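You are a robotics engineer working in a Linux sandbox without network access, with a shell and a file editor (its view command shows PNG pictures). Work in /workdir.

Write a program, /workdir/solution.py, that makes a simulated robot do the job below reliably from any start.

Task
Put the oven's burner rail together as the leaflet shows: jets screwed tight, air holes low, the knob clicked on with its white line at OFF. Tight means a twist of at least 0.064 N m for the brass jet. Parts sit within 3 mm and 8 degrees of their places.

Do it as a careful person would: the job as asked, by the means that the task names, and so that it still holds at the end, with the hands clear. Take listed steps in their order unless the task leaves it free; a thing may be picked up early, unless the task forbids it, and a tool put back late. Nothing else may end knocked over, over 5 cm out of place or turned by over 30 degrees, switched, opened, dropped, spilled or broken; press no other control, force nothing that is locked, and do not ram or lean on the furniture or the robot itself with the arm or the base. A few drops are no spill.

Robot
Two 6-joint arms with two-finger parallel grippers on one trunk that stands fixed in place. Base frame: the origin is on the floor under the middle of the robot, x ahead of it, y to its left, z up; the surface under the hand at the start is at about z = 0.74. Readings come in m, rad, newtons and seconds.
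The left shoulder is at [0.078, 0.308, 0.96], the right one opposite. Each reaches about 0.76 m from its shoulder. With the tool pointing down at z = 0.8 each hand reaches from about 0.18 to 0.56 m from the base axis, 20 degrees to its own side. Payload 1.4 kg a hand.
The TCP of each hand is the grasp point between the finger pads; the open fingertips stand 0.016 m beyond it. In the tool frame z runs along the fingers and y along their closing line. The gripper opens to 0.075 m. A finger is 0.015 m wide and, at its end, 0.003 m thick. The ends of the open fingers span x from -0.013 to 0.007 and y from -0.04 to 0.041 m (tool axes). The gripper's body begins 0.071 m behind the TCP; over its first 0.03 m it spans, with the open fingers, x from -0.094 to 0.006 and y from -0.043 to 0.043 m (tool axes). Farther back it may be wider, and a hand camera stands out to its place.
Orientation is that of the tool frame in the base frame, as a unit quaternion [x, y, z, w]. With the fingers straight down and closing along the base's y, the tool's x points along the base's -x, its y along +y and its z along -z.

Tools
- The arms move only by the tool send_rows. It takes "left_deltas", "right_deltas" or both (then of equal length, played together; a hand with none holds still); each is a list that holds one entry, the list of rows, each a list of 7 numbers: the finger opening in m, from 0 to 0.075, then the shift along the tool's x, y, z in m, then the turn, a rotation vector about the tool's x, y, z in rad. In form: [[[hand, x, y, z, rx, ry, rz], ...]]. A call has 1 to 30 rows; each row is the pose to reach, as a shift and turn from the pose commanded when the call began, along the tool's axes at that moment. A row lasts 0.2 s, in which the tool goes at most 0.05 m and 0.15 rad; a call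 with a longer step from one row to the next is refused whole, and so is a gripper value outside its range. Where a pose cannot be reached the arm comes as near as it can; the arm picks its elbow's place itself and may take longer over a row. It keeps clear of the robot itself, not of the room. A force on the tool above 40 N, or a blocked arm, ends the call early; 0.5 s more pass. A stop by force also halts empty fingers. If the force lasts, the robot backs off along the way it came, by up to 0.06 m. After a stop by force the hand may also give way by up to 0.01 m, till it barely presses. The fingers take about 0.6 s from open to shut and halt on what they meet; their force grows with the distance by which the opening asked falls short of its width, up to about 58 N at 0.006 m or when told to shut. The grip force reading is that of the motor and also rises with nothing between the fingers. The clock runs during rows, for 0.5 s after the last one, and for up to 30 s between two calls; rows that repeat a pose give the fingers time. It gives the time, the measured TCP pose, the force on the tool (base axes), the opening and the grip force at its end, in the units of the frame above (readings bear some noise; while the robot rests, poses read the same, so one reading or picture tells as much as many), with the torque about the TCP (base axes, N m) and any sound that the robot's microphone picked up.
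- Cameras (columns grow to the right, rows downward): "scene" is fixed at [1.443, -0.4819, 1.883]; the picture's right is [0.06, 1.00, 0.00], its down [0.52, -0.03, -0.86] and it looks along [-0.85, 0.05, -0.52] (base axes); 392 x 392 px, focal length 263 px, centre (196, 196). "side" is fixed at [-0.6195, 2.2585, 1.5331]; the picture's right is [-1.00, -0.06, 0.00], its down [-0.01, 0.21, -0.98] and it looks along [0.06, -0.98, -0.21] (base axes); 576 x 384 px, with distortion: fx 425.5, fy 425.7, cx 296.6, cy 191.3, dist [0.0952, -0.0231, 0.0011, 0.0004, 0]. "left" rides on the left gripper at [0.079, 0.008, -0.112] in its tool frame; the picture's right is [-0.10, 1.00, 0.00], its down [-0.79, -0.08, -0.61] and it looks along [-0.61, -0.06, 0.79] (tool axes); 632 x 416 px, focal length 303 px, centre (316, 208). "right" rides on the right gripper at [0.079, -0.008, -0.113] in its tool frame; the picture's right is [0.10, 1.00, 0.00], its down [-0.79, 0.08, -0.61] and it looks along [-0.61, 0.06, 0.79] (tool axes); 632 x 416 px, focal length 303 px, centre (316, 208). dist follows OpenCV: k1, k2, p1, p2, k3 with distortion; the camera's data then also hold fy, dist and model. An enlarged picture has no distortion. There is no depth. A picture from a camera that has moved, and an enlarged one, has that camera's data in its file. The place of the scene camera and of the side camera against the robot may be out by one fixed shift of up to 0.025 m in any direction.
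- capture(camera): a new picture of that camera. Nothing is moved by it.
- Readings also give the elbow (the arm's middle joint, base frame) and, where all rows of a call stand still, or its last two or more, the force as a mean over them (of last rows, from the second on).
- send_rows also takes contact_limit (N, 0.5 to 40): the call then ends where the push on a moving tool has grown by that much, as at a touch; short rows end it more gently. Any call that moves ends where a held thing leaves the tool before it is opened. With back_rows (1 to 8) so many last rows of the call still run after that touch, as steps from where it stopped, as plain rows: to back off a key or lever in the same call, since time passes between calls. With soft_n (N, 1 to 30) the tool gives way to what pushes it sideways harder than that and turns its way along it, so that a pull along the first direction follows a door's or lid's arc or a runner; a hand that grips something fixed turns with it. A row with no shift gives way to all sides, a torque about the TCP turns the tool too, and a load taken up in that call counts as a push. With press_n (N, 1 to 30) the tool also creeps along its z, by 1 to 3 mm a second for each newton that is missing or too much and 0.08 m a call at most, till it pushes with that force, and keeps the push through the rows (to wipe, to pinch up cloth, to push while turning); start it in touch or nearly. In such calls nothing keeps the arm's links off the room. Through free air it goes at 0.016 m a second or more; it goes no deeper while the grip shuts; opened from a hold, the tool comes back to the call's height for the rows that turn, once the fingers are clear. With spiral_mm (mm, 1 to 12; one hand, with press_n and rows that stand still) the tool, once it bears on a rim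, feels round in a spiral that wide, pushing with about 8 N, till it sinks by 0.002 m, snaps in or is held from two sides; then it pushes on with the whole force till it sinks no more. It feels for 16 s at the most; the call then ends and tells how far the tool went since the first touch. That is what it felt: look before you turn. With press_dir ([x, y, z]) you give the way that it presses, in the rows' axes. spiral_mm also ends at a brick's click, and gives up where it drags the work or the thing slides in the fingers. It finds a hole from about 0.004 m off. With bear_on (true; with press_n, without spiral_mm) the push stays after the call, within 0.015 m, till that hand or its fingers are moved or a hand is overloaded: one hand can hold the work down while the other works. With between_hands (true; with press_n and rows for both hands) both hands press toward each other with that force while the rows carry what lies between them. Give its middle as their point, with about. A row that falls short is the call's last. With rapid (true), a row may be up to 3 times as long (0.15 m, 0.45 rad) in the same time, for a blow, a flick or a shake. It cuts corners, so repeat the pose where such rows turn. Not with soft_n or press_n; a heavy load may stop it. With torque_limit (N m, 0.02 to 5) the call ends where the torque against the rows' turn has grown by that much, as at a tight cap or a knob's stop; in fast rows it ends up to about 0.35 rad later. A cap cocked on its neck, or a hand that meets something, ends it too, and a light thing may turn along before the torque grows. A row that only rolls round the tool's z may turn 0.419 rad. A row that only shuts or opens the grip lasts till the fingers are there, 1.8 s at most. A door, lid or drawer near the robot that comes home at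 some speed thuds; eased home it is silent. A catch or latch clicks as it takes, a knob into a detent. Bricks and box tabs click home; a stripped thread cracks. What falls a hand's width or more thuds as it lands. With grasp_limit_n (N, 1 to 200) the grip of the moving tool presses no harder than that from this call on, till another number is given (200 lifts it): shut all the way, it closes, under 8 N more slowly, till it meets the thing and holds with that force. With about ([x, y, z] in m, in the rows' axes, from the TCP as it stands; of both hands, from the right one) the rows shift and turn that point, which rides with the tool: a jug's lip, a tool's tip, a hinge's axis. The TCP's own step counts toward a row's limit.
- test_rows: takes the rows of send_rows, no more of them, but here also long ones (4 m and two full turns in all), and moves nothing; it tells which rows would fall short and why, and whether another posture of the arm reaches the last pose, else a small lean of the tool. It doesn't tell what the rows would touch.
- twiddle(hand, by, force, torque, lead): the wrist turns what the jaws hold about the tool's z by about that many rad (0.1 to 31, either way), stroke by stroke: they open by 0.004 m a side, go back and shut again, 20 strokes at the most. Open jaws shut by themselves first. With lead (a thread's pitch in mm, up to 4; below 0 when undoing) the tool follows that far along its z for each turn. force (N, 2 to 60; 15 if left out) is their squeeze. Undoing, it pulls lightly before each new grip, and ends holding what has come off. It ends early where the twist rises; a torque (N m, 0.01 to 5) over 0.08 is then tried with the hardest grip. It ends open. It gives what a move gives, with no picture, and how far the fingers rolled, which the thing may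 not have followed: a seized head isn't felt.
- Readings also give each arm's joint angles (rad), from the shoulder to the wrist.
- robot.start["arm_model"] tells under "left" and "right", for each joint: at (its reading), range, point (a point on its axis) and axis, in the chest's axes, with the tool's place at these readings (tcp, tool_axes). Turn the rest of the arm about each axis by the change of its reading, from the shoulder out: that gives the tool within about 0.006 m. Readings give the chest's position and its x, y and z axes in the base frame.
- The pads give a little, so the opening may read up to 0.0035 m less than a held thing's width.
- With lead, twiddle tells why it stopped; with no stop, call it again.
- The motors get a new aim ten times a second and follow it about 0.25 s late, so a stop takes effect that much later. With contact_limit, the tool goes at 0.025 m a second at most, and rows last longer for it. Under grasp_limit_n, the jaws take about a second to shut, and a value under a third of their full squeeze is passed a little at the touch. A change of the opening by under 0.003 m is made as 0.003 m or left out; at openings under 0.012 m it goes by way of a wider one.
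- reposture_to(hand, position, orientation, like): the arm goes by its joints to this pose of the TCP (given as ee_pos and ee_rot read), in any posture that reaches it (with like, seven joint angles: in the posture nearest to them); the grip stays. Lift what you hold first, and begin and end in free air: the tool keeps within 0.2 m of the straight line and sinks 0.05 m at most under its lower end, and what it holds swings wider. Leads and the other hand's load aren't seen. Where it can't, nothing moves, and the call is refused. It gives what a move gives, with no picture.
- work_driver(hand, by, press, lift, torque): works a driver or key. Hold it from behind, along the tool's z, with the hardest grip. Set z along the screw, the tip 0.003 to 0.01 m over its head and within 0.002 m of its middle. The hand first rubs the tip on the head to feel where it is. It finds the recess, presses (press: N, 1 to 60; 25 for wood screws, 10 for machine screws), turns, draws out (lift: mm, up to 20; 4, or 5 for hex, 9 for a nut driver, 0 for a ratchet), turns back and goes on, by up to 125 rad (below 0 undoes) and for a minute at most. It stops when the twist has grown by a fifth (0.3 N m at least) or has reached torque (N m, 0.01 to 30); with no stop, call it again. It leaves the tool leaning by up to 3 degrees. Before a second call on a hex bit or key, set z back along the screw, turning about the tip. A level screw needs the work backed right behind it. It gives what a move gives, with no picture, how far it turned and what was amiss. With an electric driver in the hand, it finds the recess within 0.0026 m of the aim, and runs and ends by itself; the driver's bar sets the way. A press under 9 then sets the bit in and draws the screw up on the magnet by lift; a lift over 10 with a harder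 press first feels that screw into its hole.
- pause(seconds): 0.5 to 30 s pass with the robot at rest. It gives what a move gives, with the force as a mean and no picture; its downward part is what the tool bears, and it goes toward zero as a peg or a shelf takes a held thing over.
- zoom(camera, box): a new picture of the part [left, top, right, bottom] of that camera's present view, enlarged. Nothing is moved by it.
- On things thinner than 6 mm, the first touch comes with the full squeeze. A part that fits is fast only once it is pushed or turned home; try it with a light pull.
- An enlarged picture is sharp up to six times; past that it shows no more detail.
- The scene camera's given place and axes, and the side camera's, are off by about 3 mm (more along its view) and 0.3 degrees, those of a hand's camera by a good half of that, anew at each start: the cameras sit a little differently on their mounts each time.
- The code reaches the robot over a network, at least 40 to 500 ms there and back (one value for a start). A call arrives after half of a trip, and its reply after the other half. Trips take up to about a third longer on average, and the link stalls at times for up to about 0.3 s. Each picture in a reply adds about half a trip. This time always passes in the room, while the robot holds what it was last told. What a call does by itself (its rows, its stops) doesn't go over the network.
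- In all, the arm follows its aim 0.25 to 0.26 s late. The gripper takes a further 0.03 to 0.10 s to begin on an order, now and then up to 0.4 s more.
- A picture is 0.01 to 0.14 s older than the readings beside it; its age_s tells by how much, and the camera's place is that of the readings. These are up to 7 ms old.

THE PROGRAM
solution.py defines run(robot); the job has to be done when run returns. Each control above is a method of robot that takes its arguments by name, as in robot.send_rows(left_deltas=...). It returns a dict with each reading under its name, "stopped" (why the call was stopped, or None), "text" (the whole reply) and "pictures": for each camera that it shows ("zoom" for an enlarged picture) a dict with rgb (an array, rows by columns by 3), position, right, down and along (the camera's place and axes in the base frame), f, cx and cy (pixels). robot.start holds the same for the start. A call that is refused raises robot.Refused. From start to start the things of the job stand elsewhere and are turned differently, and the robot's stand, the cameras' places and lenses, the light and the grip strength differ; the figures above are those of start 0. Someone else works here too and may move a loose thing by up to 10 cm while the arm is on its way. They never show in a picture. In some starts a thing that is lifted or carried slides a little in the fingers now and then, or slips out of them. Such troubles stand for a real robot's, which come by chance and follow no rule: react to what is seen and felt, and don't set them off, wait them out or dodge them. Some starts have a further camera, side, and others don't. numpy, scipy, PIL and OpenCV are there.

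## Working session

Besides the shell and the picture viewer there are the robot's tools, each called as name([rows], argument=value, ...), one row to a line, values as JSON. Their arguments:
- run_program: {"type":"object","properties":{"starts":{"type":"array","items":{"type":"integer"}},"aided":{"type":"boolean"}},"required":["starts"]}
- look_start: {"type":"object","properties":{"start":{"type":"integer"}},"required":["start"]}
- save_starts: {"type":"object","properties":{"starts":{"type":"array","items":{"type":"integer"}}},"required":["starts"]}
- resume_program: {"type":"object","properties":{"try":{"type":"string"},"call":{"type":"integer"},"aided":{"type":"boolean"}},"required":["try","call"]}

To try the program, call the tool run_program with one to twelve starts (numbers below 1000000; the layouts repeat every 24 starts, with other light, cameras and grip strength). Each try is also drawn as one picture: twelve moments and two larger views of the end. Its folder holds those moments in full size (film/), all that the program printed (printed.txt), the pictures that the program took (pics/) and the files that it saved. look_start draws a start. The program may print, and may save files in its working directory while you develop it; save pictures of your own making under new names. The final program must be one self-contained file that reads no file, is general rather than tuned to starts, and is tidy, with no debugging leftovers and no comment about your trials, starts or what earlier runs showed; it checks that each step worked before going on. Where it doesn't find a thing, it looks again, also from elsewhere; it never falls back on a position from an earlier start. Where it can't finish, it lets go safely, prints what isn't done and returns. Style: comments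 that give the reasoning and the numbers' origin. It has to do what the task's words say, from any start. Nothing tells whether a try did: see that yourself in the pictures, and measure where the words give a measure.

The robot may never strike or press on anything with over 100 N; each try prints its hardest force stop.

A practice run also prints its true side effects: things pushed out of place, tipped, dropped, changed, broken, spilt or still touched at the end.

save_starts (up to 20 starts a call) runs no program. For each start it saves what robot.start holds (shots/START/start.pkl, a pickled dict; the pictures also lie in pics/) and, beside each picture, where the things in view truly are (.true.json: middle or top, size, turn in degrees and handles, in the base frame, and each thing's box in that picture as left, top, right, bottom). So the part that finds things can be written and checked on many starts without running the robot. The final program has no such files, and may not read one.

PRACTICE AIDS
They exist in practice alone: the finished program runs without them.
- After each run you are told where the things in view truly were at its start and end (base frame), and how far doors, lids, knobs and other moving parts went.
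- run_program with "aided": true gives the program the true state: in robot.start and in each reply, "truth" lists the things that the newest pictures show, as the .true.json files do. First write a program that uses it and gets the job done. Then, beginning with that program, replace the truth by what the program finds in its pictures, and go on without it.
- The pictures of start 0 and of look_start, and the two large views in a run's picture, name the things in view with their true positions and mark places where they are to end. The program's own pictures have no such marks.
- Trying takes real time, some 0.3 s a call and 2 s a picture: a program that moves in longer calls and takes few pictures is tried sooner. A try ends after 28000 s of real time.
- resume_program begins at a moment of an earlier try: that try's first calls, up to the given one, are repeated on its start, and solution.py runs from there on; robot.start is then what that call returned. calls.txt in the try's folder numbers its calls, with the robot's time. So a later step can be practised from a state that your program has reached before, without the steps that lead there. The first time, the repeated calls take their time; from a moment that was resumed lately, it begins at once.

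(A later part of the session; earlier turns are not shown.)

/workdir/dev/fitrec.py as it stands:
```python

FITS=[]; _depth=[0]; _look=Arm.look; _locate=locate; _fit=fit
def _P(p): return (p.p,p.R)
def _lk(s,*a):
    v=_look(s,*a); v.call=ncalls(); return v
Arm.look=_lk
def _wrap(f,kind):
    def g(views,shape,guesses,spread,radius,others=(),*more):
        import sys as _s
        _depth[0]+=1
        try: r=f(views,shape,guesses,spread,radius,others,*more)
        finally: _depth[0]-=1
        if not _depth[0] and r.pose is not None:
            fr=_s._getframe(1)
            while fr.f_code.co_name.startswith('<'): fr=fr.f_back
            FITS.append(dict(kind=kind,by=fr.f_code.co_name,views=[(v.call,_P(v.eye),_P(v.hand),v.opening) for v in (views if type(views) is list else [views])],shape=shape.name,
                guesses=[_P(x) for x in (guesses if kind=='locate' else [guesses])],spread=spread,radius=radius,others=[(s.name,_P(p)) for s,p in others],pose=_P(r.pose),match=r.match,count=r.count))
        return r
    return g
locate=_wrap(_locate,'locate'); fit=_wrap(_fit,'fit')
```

```bash
cd /workdir && cat src/d_arm.py src/e_world.py
```

```text
# ---------------------------------------------------------------------------- the arms

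JOINTS = [0, 1, 3, 4, 5, 6]      # entry 2 of the seven readings never moves
# Measured on the arm: the joints' springs (N m/rad); how far each joint trails its aim before it
# overcomes its friction, and how far it sags (rad), with the hand 0.3 m and 0.6 m from the shoulder.
STIFFNESS = np.array([80, 80, 80, 10, 10, 10])
PLAY = np.array([[5, 17, 14, 10, 10, 9], [6, 25, 18, 15, 12, 10]]) * 1e-3
SAG = np.array([[0, 2.5, 3.5, -1, 0, 0], [0, 3.3, 6.5, -1, 0, 0]]) * 1e-3
# A shake's first swing, in units of the play. Signs and sizes are such that the TCP stays nearly still.
SWING = np.array([2.3, 1.85, -2.4, 2.4, 2.3, 2.3])


class Mishap(Exception):
    """A step didn't work out; the job looks again and tries anew."""


def pointing(azimuth, tilt):
    """Hand orientation: fingers tilted from straight down toward the azimuth, with the
    camera on the opposite side and the closing line level."""
    return turn(UP * azimuth) @ turn(-EY * tilt) @ np.diag([-1.0, 1.0, -1.0])


class Kinematics:
    """The arm of arm_model: a yaw joint, three parallel pitch joints, a side swing, a roll."""

    def __init__(self, start, side):
        model, chest = start["arm_model"][side], np.array(start["chest position"])
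        self.at, self.limits = np.array(model["at"])[JOINTS], np.array(model["range"])[JOINTS]
        self.points, self.axes = np.array(model["point"])[JOINTS] + chest, unit(np.array(model["axis"])[JOINTS])
        self.tool = Pose(model["tcp"] + chest, Rotation.from_matrix(np.array(model["tool_axes"]).T).as_matrix())
        self.base, pitch, swing, roll = self.points[0], self.axes[1], self.axes[4], self.axes[5]
        self.out = np.cross(pitch, UP)
        wrist = self.points[5] + roll * ((self.points[4] - self.points[5]) @ roll)
        self.wrist = self.tool.inv() @ wrist
        # The pitch joints work in one plane; there, points are written as up + i * outward.
        flat = [(x - self.base) @ (UP + 1j * self.out) for x in (*self.points[1:4], wrist)]
        self.shoulder, self.links = flat[0], np.diff(flat)
        self.frame = np.array([pitch, swing, np.cross(pitch, swing)]).T
        self.roll_sign = np.sign(self.frame[:, 2] @ roll)
        self.swing_zero = np.arcsin(self.roll_sign * roll @ pitch)
        self.to_frame = self.tool.R.T @ turn(swing * self.swing_zero) @ self.frame

    def forward(self, q):
        """The tool's pose and its Jacobian."""
        chain, axes, points = Pose(), [], []
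        for axis, point, R in zip(self.axes, self.points, turn(self.axes * (q - self.at)[:, None])):
            axes.append(chain.R @ axis)
            points.append(chain @ point)
            chain = chain @ Pose(point - R @ point, R)
        pose = chain @ self.tool
        return pose, np.vstack([np.cross(axes, pose.p - points).T, np.transpose(axes)])

    def inverse(self, pose):
        """Joint angles for a pose, elbow up; None if it is too far."""
        w = pose @ self.wrist - self.base
        yaw = wrap(heading(w) - heading(self.out))
        M = self.frame.T @ turn(-yaw * UP) @ pose.R @ self.to_frame
        pitch, swing, roll = np.arctan2(-M[1, 2], M[2, 2]), np.arcsin(np.clip(M[0, 2], -1, 1)), np.arctan2(-M[0, 1], M[0, 0])
        a, b, c = self.links
        target = w[2] + 1j * np.hypot(w[0], w[1]) - c * np.exp(1j * pitch) - self.shoulder
        cos = (abs(target) ** 2 - abs(a) ** 2 - abs(b) ** 2) / (2 * abs(a) * abs(b))
        if abs(cos) > 1:
            return None
        elbow = np.arccos(cos) - np.angle(b / a)
        shoulder = np.angle(target / (a + b * np.exp(1j * elbow)))
        q = self.at + (yaw * self.axes[0, 2], shoulder, elbow, pitch - shoulder - elbow, swing - self.swing_zero, roll * self.roll_sign)
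        q[5] = wrap(q[5])
        return q

    def leeway(self, q):
        """Angle to the nearest joint limit. The controller falls short with the elbow under
        0.4 rad from straight; the last three bounds were fitted to where it reports that the
        arm would meet the robot's body."""
        if q is None:
            return -1.0
        return min((q - self.limits[:, 0]).min(), (self.limits[:, 1] - q).min(), (q[2] - 0.4) / 2,
                   2.6 - q[2] + min(q[1], 0), 2.6 - q[:3] @ (1, 0.6, 0.65), 1.25 - q[0])

    def within_limits(self, q):
        return np.clip(q, self.limits[:, 0] + 0.01, self.limits[:, 1] - 0.01)


class Calibration:
    """Kalman filter for how far each hand truly is from its readings, and for where the rail
    lies. The rail lies level on the table, so each sight of it tells about both."""

    # Per arm: joint offsets, their change per rad, the pitch joints' sag, a shift of the tool.
    PRIOR = np.r_[np.array([0.7, 1.5, 1.5, 2, 1.5, 3.5]) * DEG, np.full(6, 0.7 * DEG), np.full(3, 1 * DEG), np.full(3, 2 * MM)]
    REST = spread_of(1.5, 0.5)   # what this model leaves unexplained
    SLOT = {"left": slice(3, 21), "right": slice(21, 39)}

    def __init__(self):
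        self.state = np.zeros(39)
        self.cov = np.diag(np.r_[0, 0, 0, self.PRIOR, self.PRIOR] ** 2)
        self.rail, self.sighted = None, set()

    def basis(self, arm, q):
        pose, J = arm.kin.forward(q)
        bend = np.cumsum(q[1:4])
        sag = np.r_[np.sin(bend[0]) - 0.5, np.sin(bend[1]) - 0.9, np.tanh(3 * (2.7 - bend[2]))]
        return np.hstack([J, J * (q - (0.3, 0.5, 1.5, 0.8, 1.6, 0)), J[:, 1:4] * sag, np.vstack([pose.R, np.zeros((3, 3))])])

    def error(self, arm, q):
        return self.basis(arm, q) @ self.state[self.SLOT[arm.side]]

    def release_rail(self, pose):
        """The rail is first seen at about this pose, or has moved there."""
        self.rail = Pose((*pose.p[:2], TABLE), turn(UP * heading(pose.R[:, 0])))
        self.cov[:3], self.cov[:, :3] = 0, 0
        self.cov[:3, :3] = np.diag([0.05, 0.05, 0.3]) ** 2

    def expect(self, arm):
        """How a sight of the rail from the arm's present pose depends on the state, and its covariance."""
        lever = np.eye(6)
        lever[:3, 3:] = np.cross(self.rail.p - arm.pose.p, np.eye(3))
        H = np.zeros((6, len(self.state)))
        H[:, self.SLOT[arm.side]] = lever @ self.basis(arm, arm.q)
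        H[(0, 1, 5), (0, 1, 2)] = -1
        return H, H @ self.cov @ H.T + lever @ self.REST @ lever.T

    def observe(self, arm, seen):
        """Take in a Fit of the rail from the arm's present pose."""
        self.sighted.add(arm.side)
        miss = None if self.rail is None else self.rail.minus(seen.pose)
        if miss is None or miss @ np.linalg.solve(self.expect(arm)[1] + seen.cov, miss) > 30:
            self.release_rail(seen.pose)
        (H, spread), miss = self.expect(arm), self.rail.minus(seen.pose)
        gain = self.cov @ H.T @ np.linalg.inv(spread + seen.cov)
        self.state += gain @ miss
        self.cov -= gain @ H @ self.cov
        self.rail = self.rail.nudged(np.r_[self.state[:2], 0, 0, 0, self.state[2]])
        self.state[:3] = 0


class Arm:
    """One arm, moved in true poses; `read` and `aim` are in the motors' own terms."""

    def __init__(self, robot, side, calibration):
        self.robot, self.side, self.calibration = robot, side, calibration
        self.kin = Kinematics(robot.start, side)
        self.snapped = False   # whether a click has been heard
        self.still = True
        self.take(robot.start)
        self.aim, self.grip = self.read, 0.075
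        self.load, self.trim = 0.0, np.zeros(6)   # weight in the fingers (N); what SAG has been seen to leave out
        picture = robot.start["pictures"][side]
        self.mount = self.read.inv() @ camera_pose(picture)
        self.lens = {key: picture[key] for key in ("f", "cx", "cy")} | {"rgb": picture["rgb"]}

    def take(self, reply):
        self.reply = reply
        self.snapped |= "snap" in reply.get("text", "")
        self.read = Pose(reply[self.side + "_ee_pos"], Rotation.from_quat(reply[self.side + "_ee_rot"]).as_matrix())
        self.q = np.array(reply[self.side + "_joint angles"])[JOINTS]
        self.opening = reply[self.side + "_opening"]
        self.force = np.array(reply[self.side + "_contact_force"])
        self.torque = np.array(reply[self.side + "_torque"])

    @property
    def pose(self):
        return self.read.nudged(self.calibration.error(self, self.q))

    def joints_for(self, pose):
        """Readings at which the hand truly has this pose; None if out of reach."""
        q = self.kin.inverse(pose)
        for _ in range(2):
            if q is not None:
                q = self.kin.inverse(pose.nudged(-self.calibration.error(self, q)))
        return q

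    def reach(self, pose):
        q = self.joints_for(pose)
        if q is None:
            raise Mishap("the way is out of reach")
        return self.kin.within_limits(q)

    def pose_at(self, q):
        return self.kin.forward(q)[0].nudged(self.calibration.error(self, q))

    def send(self, aims, **options):
        """Play rows that go through these aims. Gives whether the torque limit ended them."""
        for first in range(0, len(aims), 30):
            chunk = aims[first:first + 30]
            steps = [self.aim.inv() @ aim for aim in chunk]
            rows = [[self.grip, *step.p.tolist(), *turn_vector(step.R).tolist()] for step in steps]
            try:
                reply = self.robot.send_rows(**{self.side + "_deltas": [rows]}, **options)
            except self.robot.Refused as refusal:
                raise Mishap(f"rows were refused: {refusal}") from None
            self.take(reply)
            self.aim, self.still = chunk[-1], False
            stop = reply["stopped"] or "out of reach" in reply["text"] and "the arm fell short"
            if stop:
                self.aim_anew()
                if "torque grew" in stop:
                    return True
                raise Mishap(stop)
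        return False

    def rest(self):
        """When a call returns, the soft arm is still creeping by a millimetre or more."""
        if not self.still:
            self.take(self.robot.pause(seconds=0.6))
            self.still = True

    def aim_anew(self):
        """Rows count from the robot's aim, and after a stop that lies some degrees from the
        reading. A move to where the hand already is makes it known again."""
        self.aim = self.read
        with contextlib.suppress(self.robot.Refused):
            self.take(self.robot.reposture_to(hand=self.side, position=self.read.p.tolist(), like=self.reply[self.side + "_joint angles"],
                                              orientation=Rotation.from_matrix(self.read.R).as_quat().tolist()))

    def aims_for(self, qs, step=0.04):
        """Aims for a row of joint vectors, with more put in where a row would be too long."""
        # The model is tied to the readings here, so that its small errors drop out.
        here = self.kin.inverse(self.aim)
        aims, last, last_q = [], self.aim, self.q if here is None else here
        for q in map(self.kin.within_limits, qs):
            far = self.kin.forward(q)[0].minus(last)
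            n = int(max(np.linalg.norm(far[:3]) / step, np.linalg.norm(far[3:]) / 0.125)) + 1
            aims += [self.kin.forward(last_q + (q - last_q) * k / n)[0] for k in range(1, n + 1)]
            last, last_q = aims[-1], q
        return aims

    def braced(self, q, push=0.0):
        """The joints' aims that hold them at q while the pads push down with a force (N), and
        their play there. An aim that merely lay lower would swing the soft wrist aside."""
        pose, J = self.kin.forward(q)
        far = np.clip(np.linalg.norm((pose.p - self.kin.base)[:2]) / 0.3 - 1, 0, 1)
        force = UP * (self.load - push)
        lead = J.T @ np.r_[force, np.cross(pose.R @ PAD, force)] / STIFFNESS
        return q + lead - self.trim - (1 - far, far) @ SAG, (1 - far, far) @ PLAY

    def follow(self, qs, push=0.0, **options):
        """Go through joint vectors, each joint's aim leading by what its friction holds it back.
        A downward push (N) is taken off again at the end."""
        leads = 0.85 * np.clip(np.diff([self.kin.inverse(self.read), *qs], axis=0) / 0.004, -1, 1)
        aims = [self.braced(q, push) for q in qs] + [self.braced(qs[-1])] * (2 if push else 1)
        return self.send(self.aims_for([q + play * leads[min(k, len(qs) - 1)] for k, (q, play) in enumerate(aims)]), **options)

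    def straight(self, goal, step=0.02, start=None):
        """Joint vectors along the straight way to a true pose."""
        start = start or self.pose
        way = goal.minus(start)
        n = int(max(np.linalg.norm(way[:3]) / step, np.linalg.norm(way[3:]) / 0.12)) + 1
        return [self.reach(start.nudged(way * k / n)) for k in range(1, n + 1)]

    def settle(self, goal, across=np.inf, height=np.inf):
        """Come to rest at a true pose in free air; try again while more than across or height (m) off.
        Friction would leave the hand up to 10 mm short. Aims that swing to and fro by a little more
        than the play, and less each time, centre the joints to about a millimetre."""
        for _ in range(5):
            *way, q = self.straight(goal, 0.012)
            aim, play = self.braced(q)
            swings = [aim + play * (SWING + (1.15 * np.sign(SWING) - SWING) * k / 7) * (-1) ** k for k in range(8) for _ in range(2)]
            self.send(self.aims_for([self.braced(x)[0] for x in way] + [aim, *swings, aim]))
            self.rest()
            off = self.pose.p - goal.p
            DEBUG('settle', self, goal, q)
            self.trim += 0.25 * np.clip(self.kin.inverse(self.read) - q, -0.02, 0.02)
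            excess = max(np.hypot(*off[:2]) - across, abs(off[2]) - height)
            if excess < 0:
                break
        if excess > 2.5 * MM:
            raise Mishap("the hand doesn't come to its place")

    def press(self, stages):
        """Push down through stages of (true pose, force in N). The shake lets the joints give way to
        whatever guides the part. The push is taken off at the end, so nothing springs when the fingers open."""
        qs = []
        for pose, push in stages:
            aim, play = self.braced(self.reach(pose), push)
            qs += [aim + 0.85 * play * SWING * sign for sign in (1, 1, -1, -1)]
        rest = self.braced(self.reach(pose))[0]
        self.send(self.aims_for([*qs, aim, aim, rest, rest]))

    def set_grip(self, opening, force=None):
        self.grip = float(opening)
        return self.send([self.aim], **({"grasp_limit_n": force} if force else {}))

    def view_from(self, pose):
        """What a picture from this true pose would cover; it has no pixels of its own."""
        return View(self.lens, pose @ self.mount, pose, self.opening)

    def look(self, point=None, radius=None):
        """A picture: whole, or enlarged to show radius (m) about a point."""
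        self.rest()
        if point is None:
            picture = self.robot.capture(camera=self.side)["pictures"][self.side]
        else:
            whole = self.view_from(self.pose)
            # Past six times an enlargement shows no more detail.
            half = whole.extent / 2 * np.clip(radius / whole.pixel_size(point) / (whole.extent[1] / 2), 1 / 6, 1)
            mid = np.clip(whole.pixels(point), half, whole.extent - half)
            box = np.round(np.r_[mid - half, mid + half]).astype(int).tolist()
            picture = self.robot.zoom(camera=self.side, box=box)["pictures"]["zoom"]
        self.read = camera_pose(picture) @ self.mount.inv()
        return View(picture, self.pose @ self.mount, self.pose, self.opening)


def camera_pose(picture):
    axes = np.array([picture["right"], picture["down"], picture["along"]]).T
    return Pose(picture["position"], Rotation.from_matrix(axes).as_matrix())


# ---------------------------------------------------------------------------- what is where

class Part:
    def __init__(self, shape, pose):
        self.shape, self.pose = shape, pose
        self.seat, self.circled = None, False   # circled: looked at from all sides, as it rests now
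        self.votes = int(shape.flip is None)   # how many more views have borne the pose out than its flip

    @property
    def mid(self):
        return self.pose @ self.shape.mid

    def count(self, vote):
        self.votes = int(np.clip(self.votes + vote, -2, 2))


class World:
    """The rail, the parts, and a map of whatever else stands on the table."""

    CELL = 0.01
    CORNER = np.array([0.0, -0.7, TABLE])
    GRID = CORNER + CELL * np.moveaxis(np.mgrid[:95, :155, :34], 0, -1)

    def __init__(self, calibration):
        self.calibration, self.parts = calibration, []
        self.empty = np.zeros(self.GRID.shape[:3], bool)
        self.clutter = np.ones(self.GRID.shape[:3])   # distance from those other things
        self.table = None   # the hull of where the things first stood, which is table for sure

    @property
    def rail(self):
        return self.calibration.rail

    def things(self, but=None):
        parts = [(part.shape, part.pose) for part in self.parts if part is not but]
        return parts if self.rail is None else [(RAIL, self.rail), *parts]

    def loose(self):
        return [part for part in self.parts if not part.seat]

    @contextlib.contextmanager
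    def without(self, parts):
        """For planning: the world as it would be with these parts taken away."""
        everything, self.parts = self.parts, [part for part in self.parts if part not in parts]
        try:
            yield
        finally:
            self.parts = everything

    def assembly(self):
        """The rail with all that is on it, as one shape."""
        return Rail(Placed(part.shape, part.seat.pose(Pose())) for part in self.parts if part.seat)

    def floor(self, point):
        """Height of what a part at this place lies on: the table or the rail."""
        column = np.r_[point[:2], TABLE] + UP * np.arange(40)[:, None] * MM
        return column[np.flatnonzero(np.r_[True, RAIL.gap(self.rail.inv() @ column[1:]) <= 0])[-1], 2]

    def landing(self, view, u, height):
        """Where a part rests if a pixel shows the point that lies this high (m) in it."""
        for z in TABLE + np.array([38, 28, 9, 0]) * MM:   # bar, valve, plate, table
            spot = view.on_plane(u, z + height)
            if self.floor(spot) > z - 2 * MM:
                return np.r_[spot[:2], self.floor(spot)]

    def clutter_at(self, X):
        cells = np.clip(np.round((X - self.CORNER) / self.CELL).astype(int), 0, np.array(self.clutter.shape) - 1)
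        return self.clutter[tuple(cells.T)]

    def carve(self, views):
        """Where a line of sight ends on wood or on a known thing, it has met nothing else.
        Things stand on the table, so all above such a line is empty as well."""
        low = self.GRID[:, :, :18]
        for view in views:
            masks = colours(view)
            known = np.any([silhouette(view, shape.solids, pose, 7 * MM) for shape, pose in self.things()], axis=0)
            free = ndimage.binary_erosion(ndimage.binary_opening(~(masks["wood"] | known)) == 0, iterations=4) & masks["clear"]
            col, row = np.moveaxis(np.clip(view.pixels(low), 0, view.extent - 1).astype(int), -1, 0)
            self.empty[:, :, :18] |= free[row, col]
        # Only the leaflet behind the rail stands higher than that. It leans back by 35 degrees; 2 cells in 5 allow for 22.
        behind = (self.GRID[:, :, 0, 0] > self.rail.p[0]) & (np.abs(self.GRID[:, :, 0, 1] - self.rail.p[1]) < 0.3)
        self.empty[:, :, 17] |= ~behind
        for k in range(1, self.empty.shape[2]):
            self.empty[:, :, k] |= self.empty[:, :, k - 1]
            self.empty[1:, :, k] |= self.empty[:-1, :, k] & behind[1:] & (k > 2 and k % 5 in (1, 3))
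        # Nearer or farther right than all the things, the table soon ends, and floor would pass for clutter.
        points = np.concatenate([pose @ shape.skin for shape, pose in self.things()])[:, :2]
        inward = (self.GRID[..., :2] > np.minimum(points.min(0), self.rail.p[:2] - (0, 0.25))).all(-1)
        solid = ndimage.binary_opening(~self.empty & inward, np.ones((2, 2, 1)))
        self.table = Delaunay(points)
        self.clutter = (ndimage.distance_transform_edt(~solid) - 0.5) * self.CELL

    def rooms(self, X, needs):
        """How much more room than they need these points have: from the table, the clutter and each thing."""
        rooms = [(X[:, 2] - TABLE - needs).min(), (self.clutter_at(X) - needs).min()]
        for shape, pose in self.things():
            near = (np.linalg.norm(X - pose @ shape.mid, axis=1) < shape.size + 0.04) & (X[:, 2] < pose.p[2] + shape.height + 0.06)
            if near.any():
                rooms.append((shape.gap(pose.inv() @ X[near]) - needs[near]).min())
        return np.array(rooms)

    def hand_rooms(self, hand, opening, load=None):
        points, needs = hand_skin(round(opening / MM))
        if load is not None:
            points, needs = np.r_[points, load], np.r_[needs, np.zeros(len(load))]
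        return self.rooms(hand @ points, needs)

    def bare_spots(self, but=None):
        """Points of the table, and how far each is from any thing."""
        points = self.GRID[::2, ::2, 0].reshape(-1, 3)
        room = self.clutter[::2, ::2, 0].ravel() * (self.table.find_simplex(points[:, :2]) >= 0)
        for shape, pose in self.things(but):
            room = np.minimum(room, shape.gap(pose.inv() @ (points + UP * 8 * MM)))
        return points, room
```

```bash
cd /workdir && cat src/f_planner.py
```

```text
# ---------------------------------------------------------------------------- choosing poses

AZIMUTHS = np.arange(-180, 180, 15) * DEG
TILTS = np.array([-45, -38, -32, -20, -10, 0, 10, 20, 28, 35, 40, 45, 52, 58]) * DEG
STROKE_STEP = 7 * DEG
SPARE = 18 * MM    # the fingers open this much wider than a part
SKEW = 20 * DEG    # in a tight spot, the fingers may come this much askew to a part
RAKE = 25 * MM     # so far from a wall, a finger fits behind a part
MOVE = 4.0         # the cost of one more pick and place, against 0 to 1 for a cramped pose


def opening_for(width):
    return min(width + SPARE, 0.075)


def tilt_of(hand):
    return np.arctan2(-hand.R[2, 0], -hand.R[2, 2])


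class Seat:
    """Where a part belongs on the rail. foot: where it rests when put on. guide: how far the stud,
    jet, tube or shaft then reaches into it. home: where it ends, if it is driven on from there."""

    def __init__(self, name, shape, foot, guide, home=None, base=None):
        self.name, self.shape, self.foot, self.guide, self.base = name, shape, foot, guide, base
        self.home = foot if home is None else home
        self.part, self.done, self.misses = None, False, 0

    def pose(self, rail):
        return rail @ Pose(self.home if self.done else self.foot)


class Hold:
    """A part in a hand: its width between the fingers, whether it is round there, and by how much
    the closing fingers turn it into line."""

    def __init__(self, arm, part, hand, width, rolls, skew):
        self.arm, self.part, self.shape, self.width, self.rolls, self.skew = arm, part, part.shape, width, rolls, skew
        self.close_at(hand)

    def close_at(self, hand):
        """Its pose in the tool frame: now, and when the fingers closed."""
        self.pose = self.taken = hand.inv() @ self.part.pose.swung(UP * self.skew, hand @ PAD)

    def slack(self):
        """How far the part could slide down and still be held: a tube, until its upper end is at the pads."""
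        return max(self.shape.height - (self.taken.inv() @ PAD)[2], 0.0) * (self.shape in TUBES and self.rolls)

    def key(self):
        """Holds with the same key lead to the same hand poses."""
        axes = self.pose.R[:, 2 if self.shape.round else 1:]
        return (self.arm.side, *np.round(axes.ravel() * 20), *np.round(self.pose.p / (3 * MM)))


class Planner:
    """Finds hand poses that are in reach and clear of everything, and ranks them by a cost."""

    def __init__(self, world, arms):
        self.world, self.arms = world, arms
        self.troubled = []   # (arm, joint vector) at which something has gone wrong
        self.rested = []     # Parts as they rested before they were only set down again

    def cost(self, arm, hand, opening, rise=0.0):
        """inf for a pose that can't be taken, or can't be reached from rise (m) above."""
        if hand.p[0] < 0.205 or arm.kin.leeway(arm.kin.inverse(hand)) < -0.1:   # nearer, the hand meets the trunk
            return np.inf
        q = arm.joints_for(hand)
        leeway = arm.kin.leeway(q)
        if leeway > 0.05 and rise:
            leeway = min(leeway, arm.kin.leeway(arm.joints_for(hand.shifted(UP * rise))) + 0.02)
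        if leeway <= 0.05:
            return np.inf
        rooms = self.world.hand_rooms(hand, opening)
        if rooms.min() < 0:
            return np.inf
        # One mishap may be chance; a second at the same pose costs more than another move.
        trouble = 1.5 * sum(max(1 - 1.5 * np.abs(q - bad).max(), 0) for user, bad in self.troubled if user is arm) ** 2
        # At a tilt of 20 degrees the camera sees under what the hand holds, and still looks down on it.
        return ((np.maximum(1 - rooms / 0.015, 0) ** 2).sum() + max(1 - leeway / 0.25, 0) + trouble
                + 0.5 * abs(tilt_of(hand) - 20 * DEG) + 0.1 * abs(q[5]))

    def allows(self, arm, hand, opening):
        """A looser test, for a pose that was planned and has since been corrected by sight."""
        return arm.kin.leeway(arm.joints_for(hand)) > 0.01 and self.world.hand_rooms(hand, opening)[1:].min() > -2 * MM

    def picks(self, part, skews=(0.0,)):
        """(cost, hand pose, Hold) for the ways to pick a part up, cheapest first."""
        shape, pose, skin, best = part.shape, part.pose, part.pose @ part.shape.skin, {}
        standing, floor = abs(elevation(pose)) > 75 * DEG, max(skin[:, 2].min(), TABLE)
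        for height, width, across in shape.holds:
            # The closing line is level, and square to the part's axis; as a last resort, a lying one is taken by its ends.
            if standing and across is None:
                # Upright, the knob's skirt is too low for the fingertips; they would ride up onto the fin.
                azimuths = AZIMUTHS if shape.round or elevation(pose) < 0 else []
            elif across is None or (abs(elevation(pose)) < 15 * DEG if across is UP else standing):
                azimuths = heading(pose.R[:, 2] if across is None else np.cross(pose.R @ across, UP)) + np.array([0, np.pi])
            else:
                continue
            for arm, azimuth, skew, tilt in itertools.product(self.arms, azimuths, skews, TILTS):
                R = pointing(azimuth + skew, tilt)
                hand = Pose(pose @ (UP * height) - R @ PAD, R)
                hand = hand.shifted(UP * max(floor + 3.5 * MM - (hand @ TIPS)[:, 2].min(), 0))
                cost = self.cost(arm, hand, opening_for(width), clearing(hand, part)) + 2 * MOVE * (across is UP)
                if np.isfinite(cost):   # the last look at it is from just above
                    cost += 8 * max(screened(skin, hand @ CAMERA + UP * clearing(hand, part), self.world.things(part)).mean() - 0.2, 0)
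                hold = Hold(arm, part, hand, width, across is None, skew)
                if cost < best.get(hold.key(), (np.inf,))[0]:
                    best[hold.key()] = cost, hand, hold
        return sorted(best.values(), key=lambda pick: pick[0])

    def raking(self, part):
        """(Hold, hand pose, shift from there) by which one of the open fingers rolls a lying part away from
        what it lies against. None unless it is walled in, that is, moving other parts wouldn't free it."""
        with self.world.without(self.world.loose()):
            if not part.shape.round or abs(elevation(part.pose)) > 30 * DEG or self.picks(part):
                return None
        ways = []
        with self.world.without([part]):
            for away in np.outer((1, -1), unit(np.cross(part.pose.R[:, 2], UP))):
                freed = Part(part.shape, part.pose.shifted(away * RAKE))
                if self.world.rooms(freed.pose @ part.shape.skin + UP * 3 * MM, np.zeros(len(part.shape.skin))).min() > 0:
                    for cost, hand, hold in self.picks(freed):
                        for lift in np.arange(3, 34, 2) * MM:   # the finger starts over the wall
                            start = hand.shifted(away * (SPARE / 2 - RAKE) + UP * lift)
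                            pull = away * RAKE - UP * max((start @ TIPS)[:, 2].min() - part.mid[2], 0)
                            more = sum(self.cost(hold.arm, pose, opening_for(hold.width), 0.03) for pose in (start, start.shifted(pull)))
                            ways.append((cost + more + lift / (4 * MM), hold, start, pull))
        cost, *way = min(ways, key=lambda way: way[0], default=[np.inf])
        return way if np.isfinite(cost) else None

    def mounting(self, hold, seat):
        """(cost, hand pose) of the best way to put a held part on its seat; inf if there is none."""
        hands = [self.world.rail @ Pose(seat.foot, turn(UP * a)) @ hold.pose.inv() for a in (AZIMUTHS if hold.shape.round else [0])]
        if not -25 * DEG < tilt_of(hands[0]) < 47 * DEG:
            return np.inf, None
        costs = np.array([self.cost(hold.arm, hand, opening_for(hold.width), seat.guide + 0.03) for hand in hands])
        return costs.min(), hands[costs.argmin()]

    def strokes(self, seat):
        """(arm, hand poses of one clockwise stroke about a jet). An upright hand only rolls; where
        the jet is too far for that, a tilted one swings about it. The longer the stroke the better."""
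        best, point = (0, None, None), self.world.rail @ seat.home + UP * 14 * MM
        for arm, tilt in itertools.product(self.arms, np.array([0, 10, 20, 28, 35, 40, 45]) * DEG):
            axes = [pointing(heading(point - arm.kin.base) - k * STROKE_STEP, tilt) for k in range(-22, 23)]
            hands = [Pose(point - R @ PAD, R) for R in axes]
            costs = np.array([self.cost(arm, hand, opening_for(2 * JET.radius), 0.03) for hand in hands])
            for first, steps in itertools.product(range(len(hands)), range(3, 23)):
                merit = steps / (1 + tilt) / (4 + costs[first:first + steps + 1].max())
                if first + steps < len(hands) and merit > best[0]:
                    best = merit, arm, hands[first:first + steps + 1]
        if not best[0]:
            raise Mishap("no room to turn the " + seat.name)
        return best[1:]

    def spots(self, arm, part, seat, near):
        """(cost, point) for roomy places on the table, from where the work can go on."""
        points, room = self.world.bare_spots(part)
        goal = self.world.rail @ seat.foot
        nearest = min(self.arms, key=lambda other: np.linalg.norm(other.kin.base - goal))
        costs = 2 * np.linalg.norm((points - near)[:, :2], axis=1) + np.maximum(1 - (room - part.shape.size) / 0.06, 0)
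        for user in (arm, nearest):
            # Between 0.28 and 0.42 m from the shoulder a hand can tilt both ways.
            costs += 8 * np.maximum(np.abs(np.linalg.norm((points - user.kin.base)[:, :2], axis=1) - 0.35) - 0.07, 0)
        costs[room < part.shape.radius + 0.025] = np.inf
        for _ in range(10):
            k = costs.argmin()
            if np.isfinite(costs[k]):
                yield costs[k], points[k]
            costs[np.linalg.norm(points - points[k], axis=1) < 0.05] = np.inf

    def settings(self, hold, spot):
        """(cost, hand pose, Part as it would then rest) for the ways to set a held part down at a spot.
        One that lies takes a move more to stand up, and half the time another."""
        shape, found = hold.shape, []
        lying = KNOB.rests[1, 0] if shape is KNOB and abs(hold.pose.R[1, 1]) > 0.7 else 0.0   # with its fin level, it tips onto that
        for tilt in TILTS:
            rise = elevation(Pose(R=pointing(0, tilt)) @ hold.pose)
            stands = rise > 90 * DEG - shape.lean
            fall = (90 * DEG if stands else lying) - rise
            if stands or -20 * DEG < fall < 10 * DEG:
                for azimuth in AZIMUTHS:
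                    pose = shape.resting(spot, pointing(azimuth, tilt) @ hold.pose.R)
                    hand, axis = pose @ hold.pose.inv(), pose.R[:, 2]
                    if (hand @ TIPS)[:, 2].min() < spot[2] + 2 * MM:
                        hand = hand.shifted(UP * (spot[2] + 2 * MM - (hand @ TIPS)[:, 2].min()))
                    cost = self.cost(hold.arm, hand, opening_for(hold.width), 0.04) + 2 * abs(fall)
                    if np.isfinite(cost):
                        fallen = turn(unit(np.cross(axis, UP)) * fall) @ pose.R
                        found.append((cost + 1.5 * MOVE * (not stands), hand, Part(shape, shape.resting(spot, fallen))))
        return sorted(found, key=lambda setting: setting[0])

    def goes_on(self, part, seat):
        """Whether the next move could mount this part or, if it lies, stand it up."""
        for _, _, hold in self.picks(part):
            if elevation(part.pose) > 75 * DEG:
                if np.isfinite(self.mounting(hold, seat)[0]):
                    return True
            elif any(elevation(then.pose) > 75 * DEG for _, _, then in self.settings(hold, np.r_[part.mid[:2], TABLE])):
                return True
        return False

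    def setting(self, hold, seat, near, bound=np.inf, known=None):
        """(cost, hand pose, resting Part) of the best way to set a held part down, if it is below bound."""
        best, known = (bound, None, None), {} if known is None else known
        for spot_cost, spot in self.spots(hold.arm, hold.part, seat, near):
            if MOVE + spot_cost >= best[0]:
                break
            for cost, hand, then in self.settings(hold, spot):
                cost += MOVE + spot_cost
                if cost >= best[0]:
                    break
                axes = then.pose.R[:, 2 if hold.shape.round else 1:]
                key = (*spot, *np.round(axes.ravel() * 3))
                if key not in known:
                    known[key] = self.goes_on(then, seat)
                # To put a part back as it has rested before would lead round in circles.
                repeats = sum(part.shape is then.shape and np.linalg.norm(part.mid - then.mid) < 0.04
                              and part.pose.R[:, 2] @ then.pose.R[:, 2] > 0.8 for part in (*self.rested, hold.part))
                cost += MOVE * (repeats + (not known[key]))
                if cost < best[0]:
                    best = cost, hand, then
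        return best

    def plan(self, parts, seat, skews=(0.0,)):
        """(hand pose, Hold) for picking up the part that is easiest to bring on toward a seat."""
        picks = sorted((pick for part in parts for pick in self.picks(part, skews)), key=lambda pick: pick[0])
        best, chosen, known = np.inf, None, {}
        for direct in (True, False):
            for cost, hand, hold in picks:
                if cost + MOVE * (not direct) < best:
                    with self.world.without([hold.part]):
                        cost += (self.mounting(hold, seat) if direct else self.setting(hold, seat, hold.part.mid, best - cost, known))[0]
                    if cost < best - 1e-6:
                        best, chosen = cost, (hand, hold)
        return chosen

    def lookouts(self, point, distance):
        """(arm, hand pose) from which a point shows beside the fingers, each from another side."""
        used = []
        for arm in sorted(self.arms, key=lambda arm: np.linalg.norm(arm.kin.base - point)):
            for azimuth in heading(point - arm.kin.base) + np.array([0, 50, -50, 100, -100, 30, -30]) * DEG:
                axes = (pointing(azimuth, tilt * DEG) for tilt in (10, 20, 0, 30, -15, 40))
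                hands = (Pose(point - R[:, 2] * distance, R) for R in axes)
                clear = (h for h in hands if np.isfinite(self.cost(arm, h, 0.075)) and self.world.hand_rooms(h, 0.075).min() > 0.012)
                if all(abs(wrap(azimuth - other)) > 25 * DEG for other in used) and (hand := next(clear, None)):
                    used.append(azimuth)
                    yield arm, hand

    def route(self, arm, goal, hold=None):
        """Joint vectors to a pose: up, across as low as leaves 15 mm to spare, and down.
        If it can, it also leaves room for a held part to slide."""
        load, slack = (hold.pose @ hold.shape.skin, hold.slack()) if hold else (None, 0.0)
        start, opening, best = arm.pose, max(arm.grip, arm.opening), (-np.inf, None)
        ends = min(self.world.hand_rooms(pose, opening, load).min() for pose in (start, goal))
        lowest = min(start.p[2], goal.p[2])
        if load is None and np.linalg.norm(start.p - goal.p) > 0.08:
            lowest = max(lowest, TABLE + 0.11)   # clear of a long tube, should someone have moved one
        for height in np.arange(lowest, TABLE + 0.31, 0.02):
            try:
                first, last = raised(arm, start, height), raised(arm, goal, height)
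                up, down, qb = arm.straight(first, 0.025), arm.straight(goal, 0.025, last), arm.reach(last)
            except Mishap:
                continue
            qa = up[-1]
            # Rows of 0.1 rad keep the hand under 0.04 m a row.
            across = list(np.linspace(qa, qb, 2 + int(max(np.abs(qb - qa).max() / 0.11, np.linalg.norm(last.p - first.p) / 0.03))))
            least = [min(self.world.hand_rooms(arm.pose_at(q), opening, load).min() for q in leg) for leg in (across, up + down)]
            spare = min(least[0] - 0.015, least[1] - min(ends, 0.008) + 0.004)
            if min(spare, 0) >= best[0]:
                best = min(spare, 0), up + across + across[-1:] + down
            slack -= 0.02 * (spare >= 0)
            if slack < 0:
                break
        if best[0] < -0.015:
            raise Mishap("no clear way for the hand")
        return best[1]


def clearing(hand, part):
    """How far above its hold a hand must be for its fingertips to clear the part."""
    return max((part.pose @ part.shape.skin)[:, 2].max() + 0.012 - (hand @ TIPS)[:, 2].min(), 0.025)


def raised(arm, pose, height):
    """A pose lifted to a height. If it is out of reach up there, it is drawn toward the shoulder;
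    failing that, the shoulder alone lifts it, which no other joint's limit can hinder."""
    lift = height - pose.p[2]
    if lift <= 0:
        return pose
    inward = level(heading(arm.kin.base - pose.p))
    least = min(0.5 * lift, 0.04)   # a short lift frees the fingers from a part; it had better be straight
    for d in (0, 0.01, 0.02, 0.035, 0.05, 0.07, 0.1, -0.02, -0.05):
        if arm.kin.leeway(arm.joints_for(lifted := pose.shifted(UP * lift + inward * d))) > least:
            return lifted
    q = arm.reach(pose)
    q[1] += lift / arm.kin.forward(q)[1][2, 1]
    return arm.pose_at(q)
```

```bash
cd /workdir && cat src/g_scout.py
```

```text
# ---------------------------------------------------------------------------- finding things

GOOD = 0.5   # a thing that is there matches by 0.6 to 0.9, a wrong one by 0.4 at the most


class Scout:
    """Keeps the world up to date from the pictures of a hand that stands still."""

    def __init__(self, world):
        self.world, self.calibration = world, world.calibration
        self.trail = {}    # where a part of each shape first went missing since one was last held
        self.doubts = []   # all places at which one went missing

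    def missing(self):
        return [shape for shape, count in KIT.items() if sum(part.shape is shape for part in self.world.parts) < count]

    def forget(self, part):
        self.trail.setdefault(part.shape, part.mid)
        self.doubts.append(part.mid)
        if part in self.world.parts:
            self.world.parts.remove(part)

    def find_rail(self, view, shape):
        """The rail from scratch: the long yellow patch gives its line, the outline tells which way round."""
        fits = [Fit(None)]
        for u in blobs(view, "brass", [], (0.1, 0.3)):
            X = view.on_plane(u, TABLE + 0.03)
            along = heading(np.linalg.eigh(np.cov(X.T))[1][:, -1])
            for flip in (0, np.pi):
                axes = [turn(UP * (along + flip + a)) for a in np.arange(-12, 13, 3) * DEG]
                guesses = [Pose(X.mean(0) - R @ (0, 0.03, 0.03), R) for R in axes]
                fits.append(locate(view, shape, guesses, spread_of(np.array([40, 40, 12]), 3.5), 0.08))
        return best_of(fits)

    def place_rail(self, arm, views, shape, others):
        """The rail near where the calibration expects it, which is trusted two thirds as far as it says."""
        rail, spread = self.world.rail, 1.5 ** 2 * self.calibration.expect(arm)[1]
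        shift, swing = np.sqrt(spread.diagonal()[:3].sum()), np.sqrt(spread[5, 5])
        guesses = [rail.nudged(np.r_[0, 0, 0, 0, 0, a * swing]) for a in (0, -0.7, 0.7, -1.4, 1.4)]
        starts = search(views[0], shape, guesses, spread, np.clip(2 * shift, 0.02, 0.06), others)[:2]
        best = best_of(fit(views, shape, rail, spread, reach * MM, others, start) for start, reach in ((rail, 4), *((s, 6) for s in starts)))
        if best.match < 0.8:
            # The fit may have settled at a wrong distance, which the search doesn't try. Or wrong edges in a close
            # view have drawn it off; they can't if the whole picture goes first, or if it is at first held fast.
            sight = unit(best.pose.p - views[0].eye.p)
            starts = [(best.pose.shifted(sight * d * MM), 5) for d in (-8, 8)]
            starts += [(fit(some, shape, rail, spread * k, 4 * MM, others).pose, 1.5) for some, k in ((views[:1], 1), (views, 0.01))]
            best = best_of([best, *(fit(views, shape, rail, spread, reach * MM, others, start) for start, reach in starts)])
        return best

    def sight_rail(self, arm, views, held=()):
        """The rail's pose as these views show it, or None. From an ample view the calibration
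        learns, which moves the hand's true pose; the views and the result are moved along."""
        shape, others = self.world.assembly(), [*((part.shape, part.pose) for part in self.world.loose()), *held]
        seen, rail = Fit(None), self.world.rail
        # A tilted hand may see no more than the bar's end: enough to place a part, too little to learn from.
        ample = rail is None or len(views[0].outline(shape, rail, others)[0]) * 7 * views[0].pixel_size(rail.p) > 0.4
        if rail is not None and (ample or len(views) > 1):
            seen = self.place_rail(arm, views, shape, others)
        if ample and seen.match < GOOD:
            seen = best_of([seen, self.find_rail(views[0], shape)])
        DEBUG('rail', seen)
        if not ample or seen.match < GOOD:
            return seen.pose if seen.match > 0.8 * GOOD else None
        seen = fit(views, shape, seen.pose, spread_of(10, 3), 1.5 * MM, others)   # free of what was expected
        before = arm.pose
        self.calibration.observe(arm, seen)
        change = arm.pose @ before.inv()
        for view in views:
            view.eye, view.hand = change @ view.eye, change @ view.hand
        for part in self.world.parts:
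            if part.seat:
                part.pose = part.seat.pose(self.world.rail)
        return change @ seen.pose

    def read_mark(self, view, part):
        """The outline fits either way round; a jet's bore, a tube's air holes or the knob's white line tell which is right."""
        part.count(mark_vote(view, part.shape, part.pose))
        DEBUG('vote', part, part.votes)
        if part.votes < 0:
            part.pose, part.votes = part.pose @ part.shape.flip, -part.votes

    def locate_resting(self, view, shape, guesses, others):
        """A Fit of a part near guesses of how it rests. One that has fallen against the rail may lean on it."""
        leans = abs(elevation(guesses[0])) < 75 * DEG and RAIL.gap(self.world.rail.inv() @ guesses[0] @ shape.mid) < shape.size
        spread = spread_of(np.array([12, 12, 4]), np.array([7, 7, 5] if leans else [1.5, 1.5, 5]))
        return vetted(view, shape, locate(view, shape, guesses, spread, 0.02, others), others)

    def check(self, arm, part, view=None):
        """Whether a resting part is still about where it was; its pose is measured anew. Without
        a view, or if that leaves a doubt, an enlarged picture decides."""
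        close = view is None
        view = view or arm.look(part.mid, part.shape.size + 0.02)
        turns = [0] if part.shape.round and abs(elevation(part.pose)) > 75 * DEG else range(-16, 17, 4 if part.shape in TUBES else 8)
        found = self.locate_resting(view, part.shape, [part.pose.swung(UP * a * DEG, part.mid) for a in turns], self.world.things(part))
        DEBUG('check', part, found, close)
        if found.match < GOOD:
            return not close and self.check(arm, part)
        part.pose = found.pose
        if close:
            self.read_mark(view, part)
        return True

    def examine(self, arm, view, u, shapes, height, fallen):
        """A close look at what a pixel shows, if that may be a missing part of one of these shapes.
        height: of that point in the part. Gives (match, Part, close view) for the shape that fits best."""
        guesses = []
        for shape in shapes:
            spot = self.world.landing(view, u, height or shape.height)
            rests = shape.rests if fallen else shape.rests[:3 if shape is JET else 1]
            guesses += [(shape, lying_at(shape, [rest], spot)) for rest in rests]
        # What lies within the clutter is out of reach, or else a piece of it, or only pictured on the leaflet.
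        if set(shapes).isdisjoint(self.missing()) or self.world.clutter_at(spot + UP * 0.02) <= 0:
            return None
        close = arm.look(guesses[0][1][0] @ shapes[0].mid, shapes[0].size + 0.025)
        finds = []
        for shape, poses in guesses:
            found = self.locate_resting(close, shape, poses, self.world.things())
            # A piece of an outline fits almost anywhere; a lying tube has to show both its ends.
            least = 0.95 if lying_tube(shape, found.pose) else 0.5
            whole = found.count > 25 and close.open_to(found.pose @ shape.skin).mean() > least
            part = Part(shape, found.pose)
            finds.append((found.match * (whole and self.world.clutter_at(part.mid) > 0), part, close))
        DEBUG('identify', *(lambda f: (f[1], Fit(f[1].pose, None, f[0])))(max(finds, key=lambda find: find[0])))
        return max(finds, key=lambda find: find[0])

    def adopt(self, finds):
        """Add those of some examined parts that are missing and sure enough, the best first."""
        for match, part, view in sorted(filter(None, finds), key=lambda find: -find[0]):
            # The same thing is seen up to 25 mm apart from two sides, and a piece of a known part may pass for a smaller one.
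            twin = any(other.shape is part.shape and np.linalg.norm(other.mid - part.mid) < 0.025 for other in self.world.parts)
            own = silhouette(view, part.shape.solids, part.pose, 0)
            covered = any((own & silhouette(view, other.shape.solids, other.pose, 4 * MM)).sum() > 0.7 * own.sum() for other in self.world.parts)
            # Heads, knob and lying tubes match by over 0.7, and their look-alikes by up to 0.6. Where a
            # part has been given up before, it may have been one of those.
            doubts = sum(np.linalg.norm(place - part.mid) < 0.025 for place in self.doubts)
            sure = match > GOOD + 0.14 * (part.shape.radius > 0.015 or lying_tube(part.shape, part.pose)) + 0.06 * doubts
            if sure and part.shape in self.missing() and not twin and not covered:
                self.world.parts.append(part)
                self.read_mark(view, part)

    def discover(self, arm, view, thorough):
        """Look for the missing parts in a whole picture. If thorough, they may have fallen over."""
        things = self.world.things()
        finds = [self.examine(arm, view, u, TUBES, None, False) for u in mouths(view, things, 0.8 if thorough else 0.9)]
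        # A tube on its side mirrors the room rather than the wood.
        for colour, shapes, least in [("red", [KNOB], 18), ("brass", BRASS, 10), ("grey", [LARGE_HEAD], 40), ("not wood", TUBES, 22)][:3 + thorough]:
            for u in blobs(view, colour, things, (least * MM, shapes[0].height + 0.06)):
                finds.append(self.examine(arm, view, u.mean(0), shapes, 0.015, thorough))
        self.adopt(finds)
        for shape in self.missing() if thorough else []:
            self.adopt(self.trace(arm, view, shape))

    def trace(self, arm, view, shape):
        """What colour doesn't set apart, such as brass on the yellow bar, is sought by its outline
        alone: round where it was lost, and on the rail. The best few places are examined."""
        things, spread, last = self.world.things(), spread_of(np.array([50, 50, 8]), 4), self.trail.get(shape)
        spots = [] if last is None else [np.r_[last[:2] + 0.07 * np.array(way), TABLE] for way in ((0, 0), (1, 1), (1, -1), (-1, 1), (-1, -1))]
        spots += list(self.world.rail @ [*STUDS, *((x * MM, -25 * MM, 10 * MM) for x in (-90, -20, 100))])
        fits = [vetted(view, shape, fit([view], shape, pose, spread, 3.5 * grain(shape), things), things)
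                for spot in spots if view.open_to(spot[None]).all()
                for pose in search(view, shape, lying_at(shape, shape.rests[:2], spot), spread, 0.05, things)[:5]]
        alike, tried = next(group for group in (TUBES, BRASS, [shape]) if shape in group), []
        for found in sorted(fits, key=lambda found: -found.match):
            mid = found.pose @ shape.mid
            if found.match > 0.7 * GOOD and len(tried) < 5 and all(np.linalg.norm(mid - other) > 0.015 for other in tried):
                tried.append(mid)
                yield self.examine(arm, view, view.pixels(mid), alike, mid[2] - (found.pose @ shape.skin)[:, 2].min(), True)

    def scan(self, arm, thorough=False):
        """Bring all that a whole picture shows up to date; gives that picture."""
        view = arm.look()
        self.sight_rail(arm, [view])
        if arm.side in self.calibration.sighted:
            for part in self.world.loose():
                skin = part.pose @ part.shape.skin
                if np.linalg.norm(part.mid - view.eye.p) < 0.36 and view.open_to(skin, self.world.things(part)).mean() > 0.85:
                    if not self.check(arm, part, view):
                        self.forget(part)
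            self.discover(arm, view, thorough)
        return view

    def measure_hold(self, view, hold):
        """Measure how a part lies in the fingers. One picture hardly tells its distance, but since it was
        taken it can only have slid up or down, pivoted about the closing line or rolled about its axis."""
        R, axis = view.hand.R, view.hand.R @ hold.taken.R[:, 2]
        ways = [np.r_[UP * 4 * MM, 0, 0, 0], np.r_[R @ np.cross(EY, hold.taken.p - PAD), R @ EY] * 5 * DEG, np.r_[0, 0, 0, axis * 3 * DEG]]
        spread = spread_of(np.array([1, 2, 1]), 1, R) + sum(np.outer(way, way) for way in ways)
        rolled = spun(hold.shape, hold.taken) if hold.rolls else [hold.taken]
        slid = [pose @ Pose(-UP * slide) for pose in rolled for slide in np.arange(0, hold.slack() + MM, 0.017)]
        found, merit = Fit(None), -1
        for a in (0, -8, 8, -16, 16, -26, 26, -36, 36, -47, 47):
            if abs(a) <= 16 or found.match < 0.65:
                other = locate(view, hold.shape, [view.hand @ pose.swung(EY * a * DEG, PAD) for pose in slid], spread, 0.013)
                # Reflections on a short part can mimic a pivot, so one has to match clearly better.
                if other.match - 0.005 * min(abs(a), 20) > merit:
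                    found, merit = other, other.match - 0.005 * min(abs(a), 20)
        if found.match < GOOD:   # it may be wedged askew
            other = locate(view, hold.shape, [view.hand @ pose for pose in slid], spread + spread_of(3, 4), 0.013)
            found = other if other.match > found.match + 0.15 else found
        DEBUG('hold', hold, view.hand.inv() @ found.pose, found)
        if found.match < 0.8 * GOOD:
            raise Mishap(f"the {hold.shape.name} doesn't show in the fingers")
        hold.pose = view.hand.inv() @ found.pose
        hold.part.count(mark_vote(view, hold.shape, found.pose))

    def measure_seat(self, arm, seat, hold=None):
        """The pose that a part has when put on its seat, as seen from here; gives the close view too."""
        top = self.world.rail @ seat.foot + UP * seat.guide
        far = np.linalg.norm(arm.pose @ hold.pose @ hold.shape.mid - top) if hold else 0
        focus = (top + arm.pose @ hold.pose @ hold.shape.mid) / 2 if hold else self.world.rail @ (seat.foot + seat.shape.mid)
        views, held = [arm.look(), arm.look(focus, seat.shape.size + far / 2 + 0.008)], []
        if hold:
            self.measure_hold(views[1], hold)
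            held = [(hold.shape, arm.pose @ hold.pose)]
        rail = self.sight_rail(arm, views, held)
        held = [(hold.shape, arm.pose @ hold.pose)] if hold else []
        target, sure = (rail or self.world.rail) @ Pose(seat.foot), rail is not None
        if seat.base:
            # What the part goes onto is measured itself: a tube has play on its jet, and its mouth is far
            # above the rail. A steeply tilted hand sees nothing else.
            shape, base = seat.base.shape, seat.base.pose(rail or self.world.rail)
            others = [*held, *self.world.things(seat.base.part)[1:]]
            found = (fit(views[::-1], shape, base, spread_of(0.7, 0.7), 2 * MM, others) if sure
                     else locate(views[1], shape, [base], spread_of(4, 1), 0.012, others))
            DEBUG('base', found, base)
            if found.match > (0.7 if sure else 1) * GOOD:
                target, sure = Pose(found.pose @ (base.inv() @ target.p), target.R), True
        if not sure:
            raise Mishap("the rail doesn't show")
        return target, views[1]
```

```bash
cd /workdir && grep -n -B12 -A12 "^720 " runs/047_start253/dbg.txt | cut -c1-220; grep -n "\.force\|\.torque\|\.snapped" -r src dev/*.py dev/*.sh | cut -c1-160; cat dev/mk.sh
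```

```text
505-702 2018s seated last burner head [-1.9,-1.9,3.9]
506-707 2024s rail 0.82 n71
507-707 2024s base 0.37 [0.1,-0.0,-0.0] [-0.0,0.1,-0.0]
508-707 2024s standing last burner head 0.82 [-0.9,0.2,-1.6] [0.3,-0.3,-0.0] true[598.0,49.0,854.0] y5 t0
509-707 2024s plan left gakn [350.6,143.3,768.3] az-85 t35 w12
510-711 2038s rail 0.69 n121
511-711 2038s check gakn 0.80 n68 [353.2,137.3,752.4] el89 (False,) true[353.0,141.0,753.0] y-176 t0
512-713 2046s settle [2.1,-0.8,0.1] w-0.14 op30
513-714 2046s check gakn 0.85 n160 [353.3,138.0,753.0] el89 (True,) true[353.0,141.0,753.0] y-176 t0
514-714 2046s vote gakn 2
515-716 2052s settle [-2.6,0.3,0.6] w0.20 op30
516-718 2058s settle [0.3,1.0,-0.9] w0.32 op30
517:720 2060s mishap stopped in row 1 (left hand): the force on the tool passed its limit at 40 N (the readings are from after the stop); the commanded pose is now the measured one
518-724 2071s settle [2.0,-1.1,3.6] w0.12 op11
519-726 2071s hold 0.82 change [0.8,0.7,0.3] [0.0,0.4,-0.1] at [10.7,0.4,26.0]
520-726 2071s rail 0.73 n546
521-728 2081s settle [-2.9,-1.7,-2.3] w0.58 op11
522-730 2081s hold 0.86 change [0.0,0.0,-0.4] [-0.2,-0.2,-0.3] at [10.7,0.4,25.7]
523-730 2081s rail 0.76 n458
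524-732 2091s settle [0.1,-1.6,1.1] w0.34 op11
525-734 2096s settle [0.1,-1.0,-1.2] w-0.06 op11
526-735 2102s at [-1.1,0.7,-4.6] [-0.3,-0.1,-0.3] F[-2.8,1.6,-2.4] T[-0.09,-0.08,0.0] op11.4  
527-738 2104s hold 0.86 change [0.1,-0.0,0.2] [0.0,0.5,0.1] at [10.8,0.4,25.8]
528-738 2104s rail 0.74 n441
529-738 2104s seated knob [-0.7,0.1,-4.9]
src/d_arm.py:143:        self.snapped = False   # whether a click has been heard
src/d_arm.py:154:        self.snapped |= "snap" in reply.get("text", "")
src/d_arm.py:158:        self.force = np.array(reply[self.side + "_contact_force"])
src/d_arm.py:159:        self.torque = np.array(reply[self.side + "_torque"])
src/h_job.py:260:        arm, arm.snapped = self.hold.arm, False
src/h_job.py:262:            if not arm.snapped:
dev/dbg.py:23:    elif k in('at','stroke0','stroke1'): s='%s F%s T%s op%.1f %s %s'%(e6(a[0].pose.minus(a[1])),a[0].force.tolist(),a[0].reply[a[0].side+'_torque'
dev/e5.py:80:    L.shake(L.straight(L.pose.shifted(off-UP*8*MM),.003),fade=True); print('after push',show(L.pose.minus(z0)),L.force)
dev/e6.py:87:    L.shake(L.straight(L.pose.shifted(off-UP*8*MM),.003),fade=True); print('after push',show(L.pose.minus(z0)),L.force)
dev/e7.py:80:    L.shake(L.straight(L.pose.shifted(off-UP*8*MM),.003),fade=True); print('after push',show(L.pose.minus(z0)),L.force)
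dev/t20.py:21:            qa=a.kin.inverse(aims[-1]); print(i,s[0],len(aims),'q',np.round(q,2).tolist(),'q-aim',np.round((q-qa)*1e3).astype(int).tolist(),'far %
cd /workdir; cat src/*.py dev/rec.py dev/fitrec.py dev/dbg.py $1 > solution.py; python3 -c "import solution"
```

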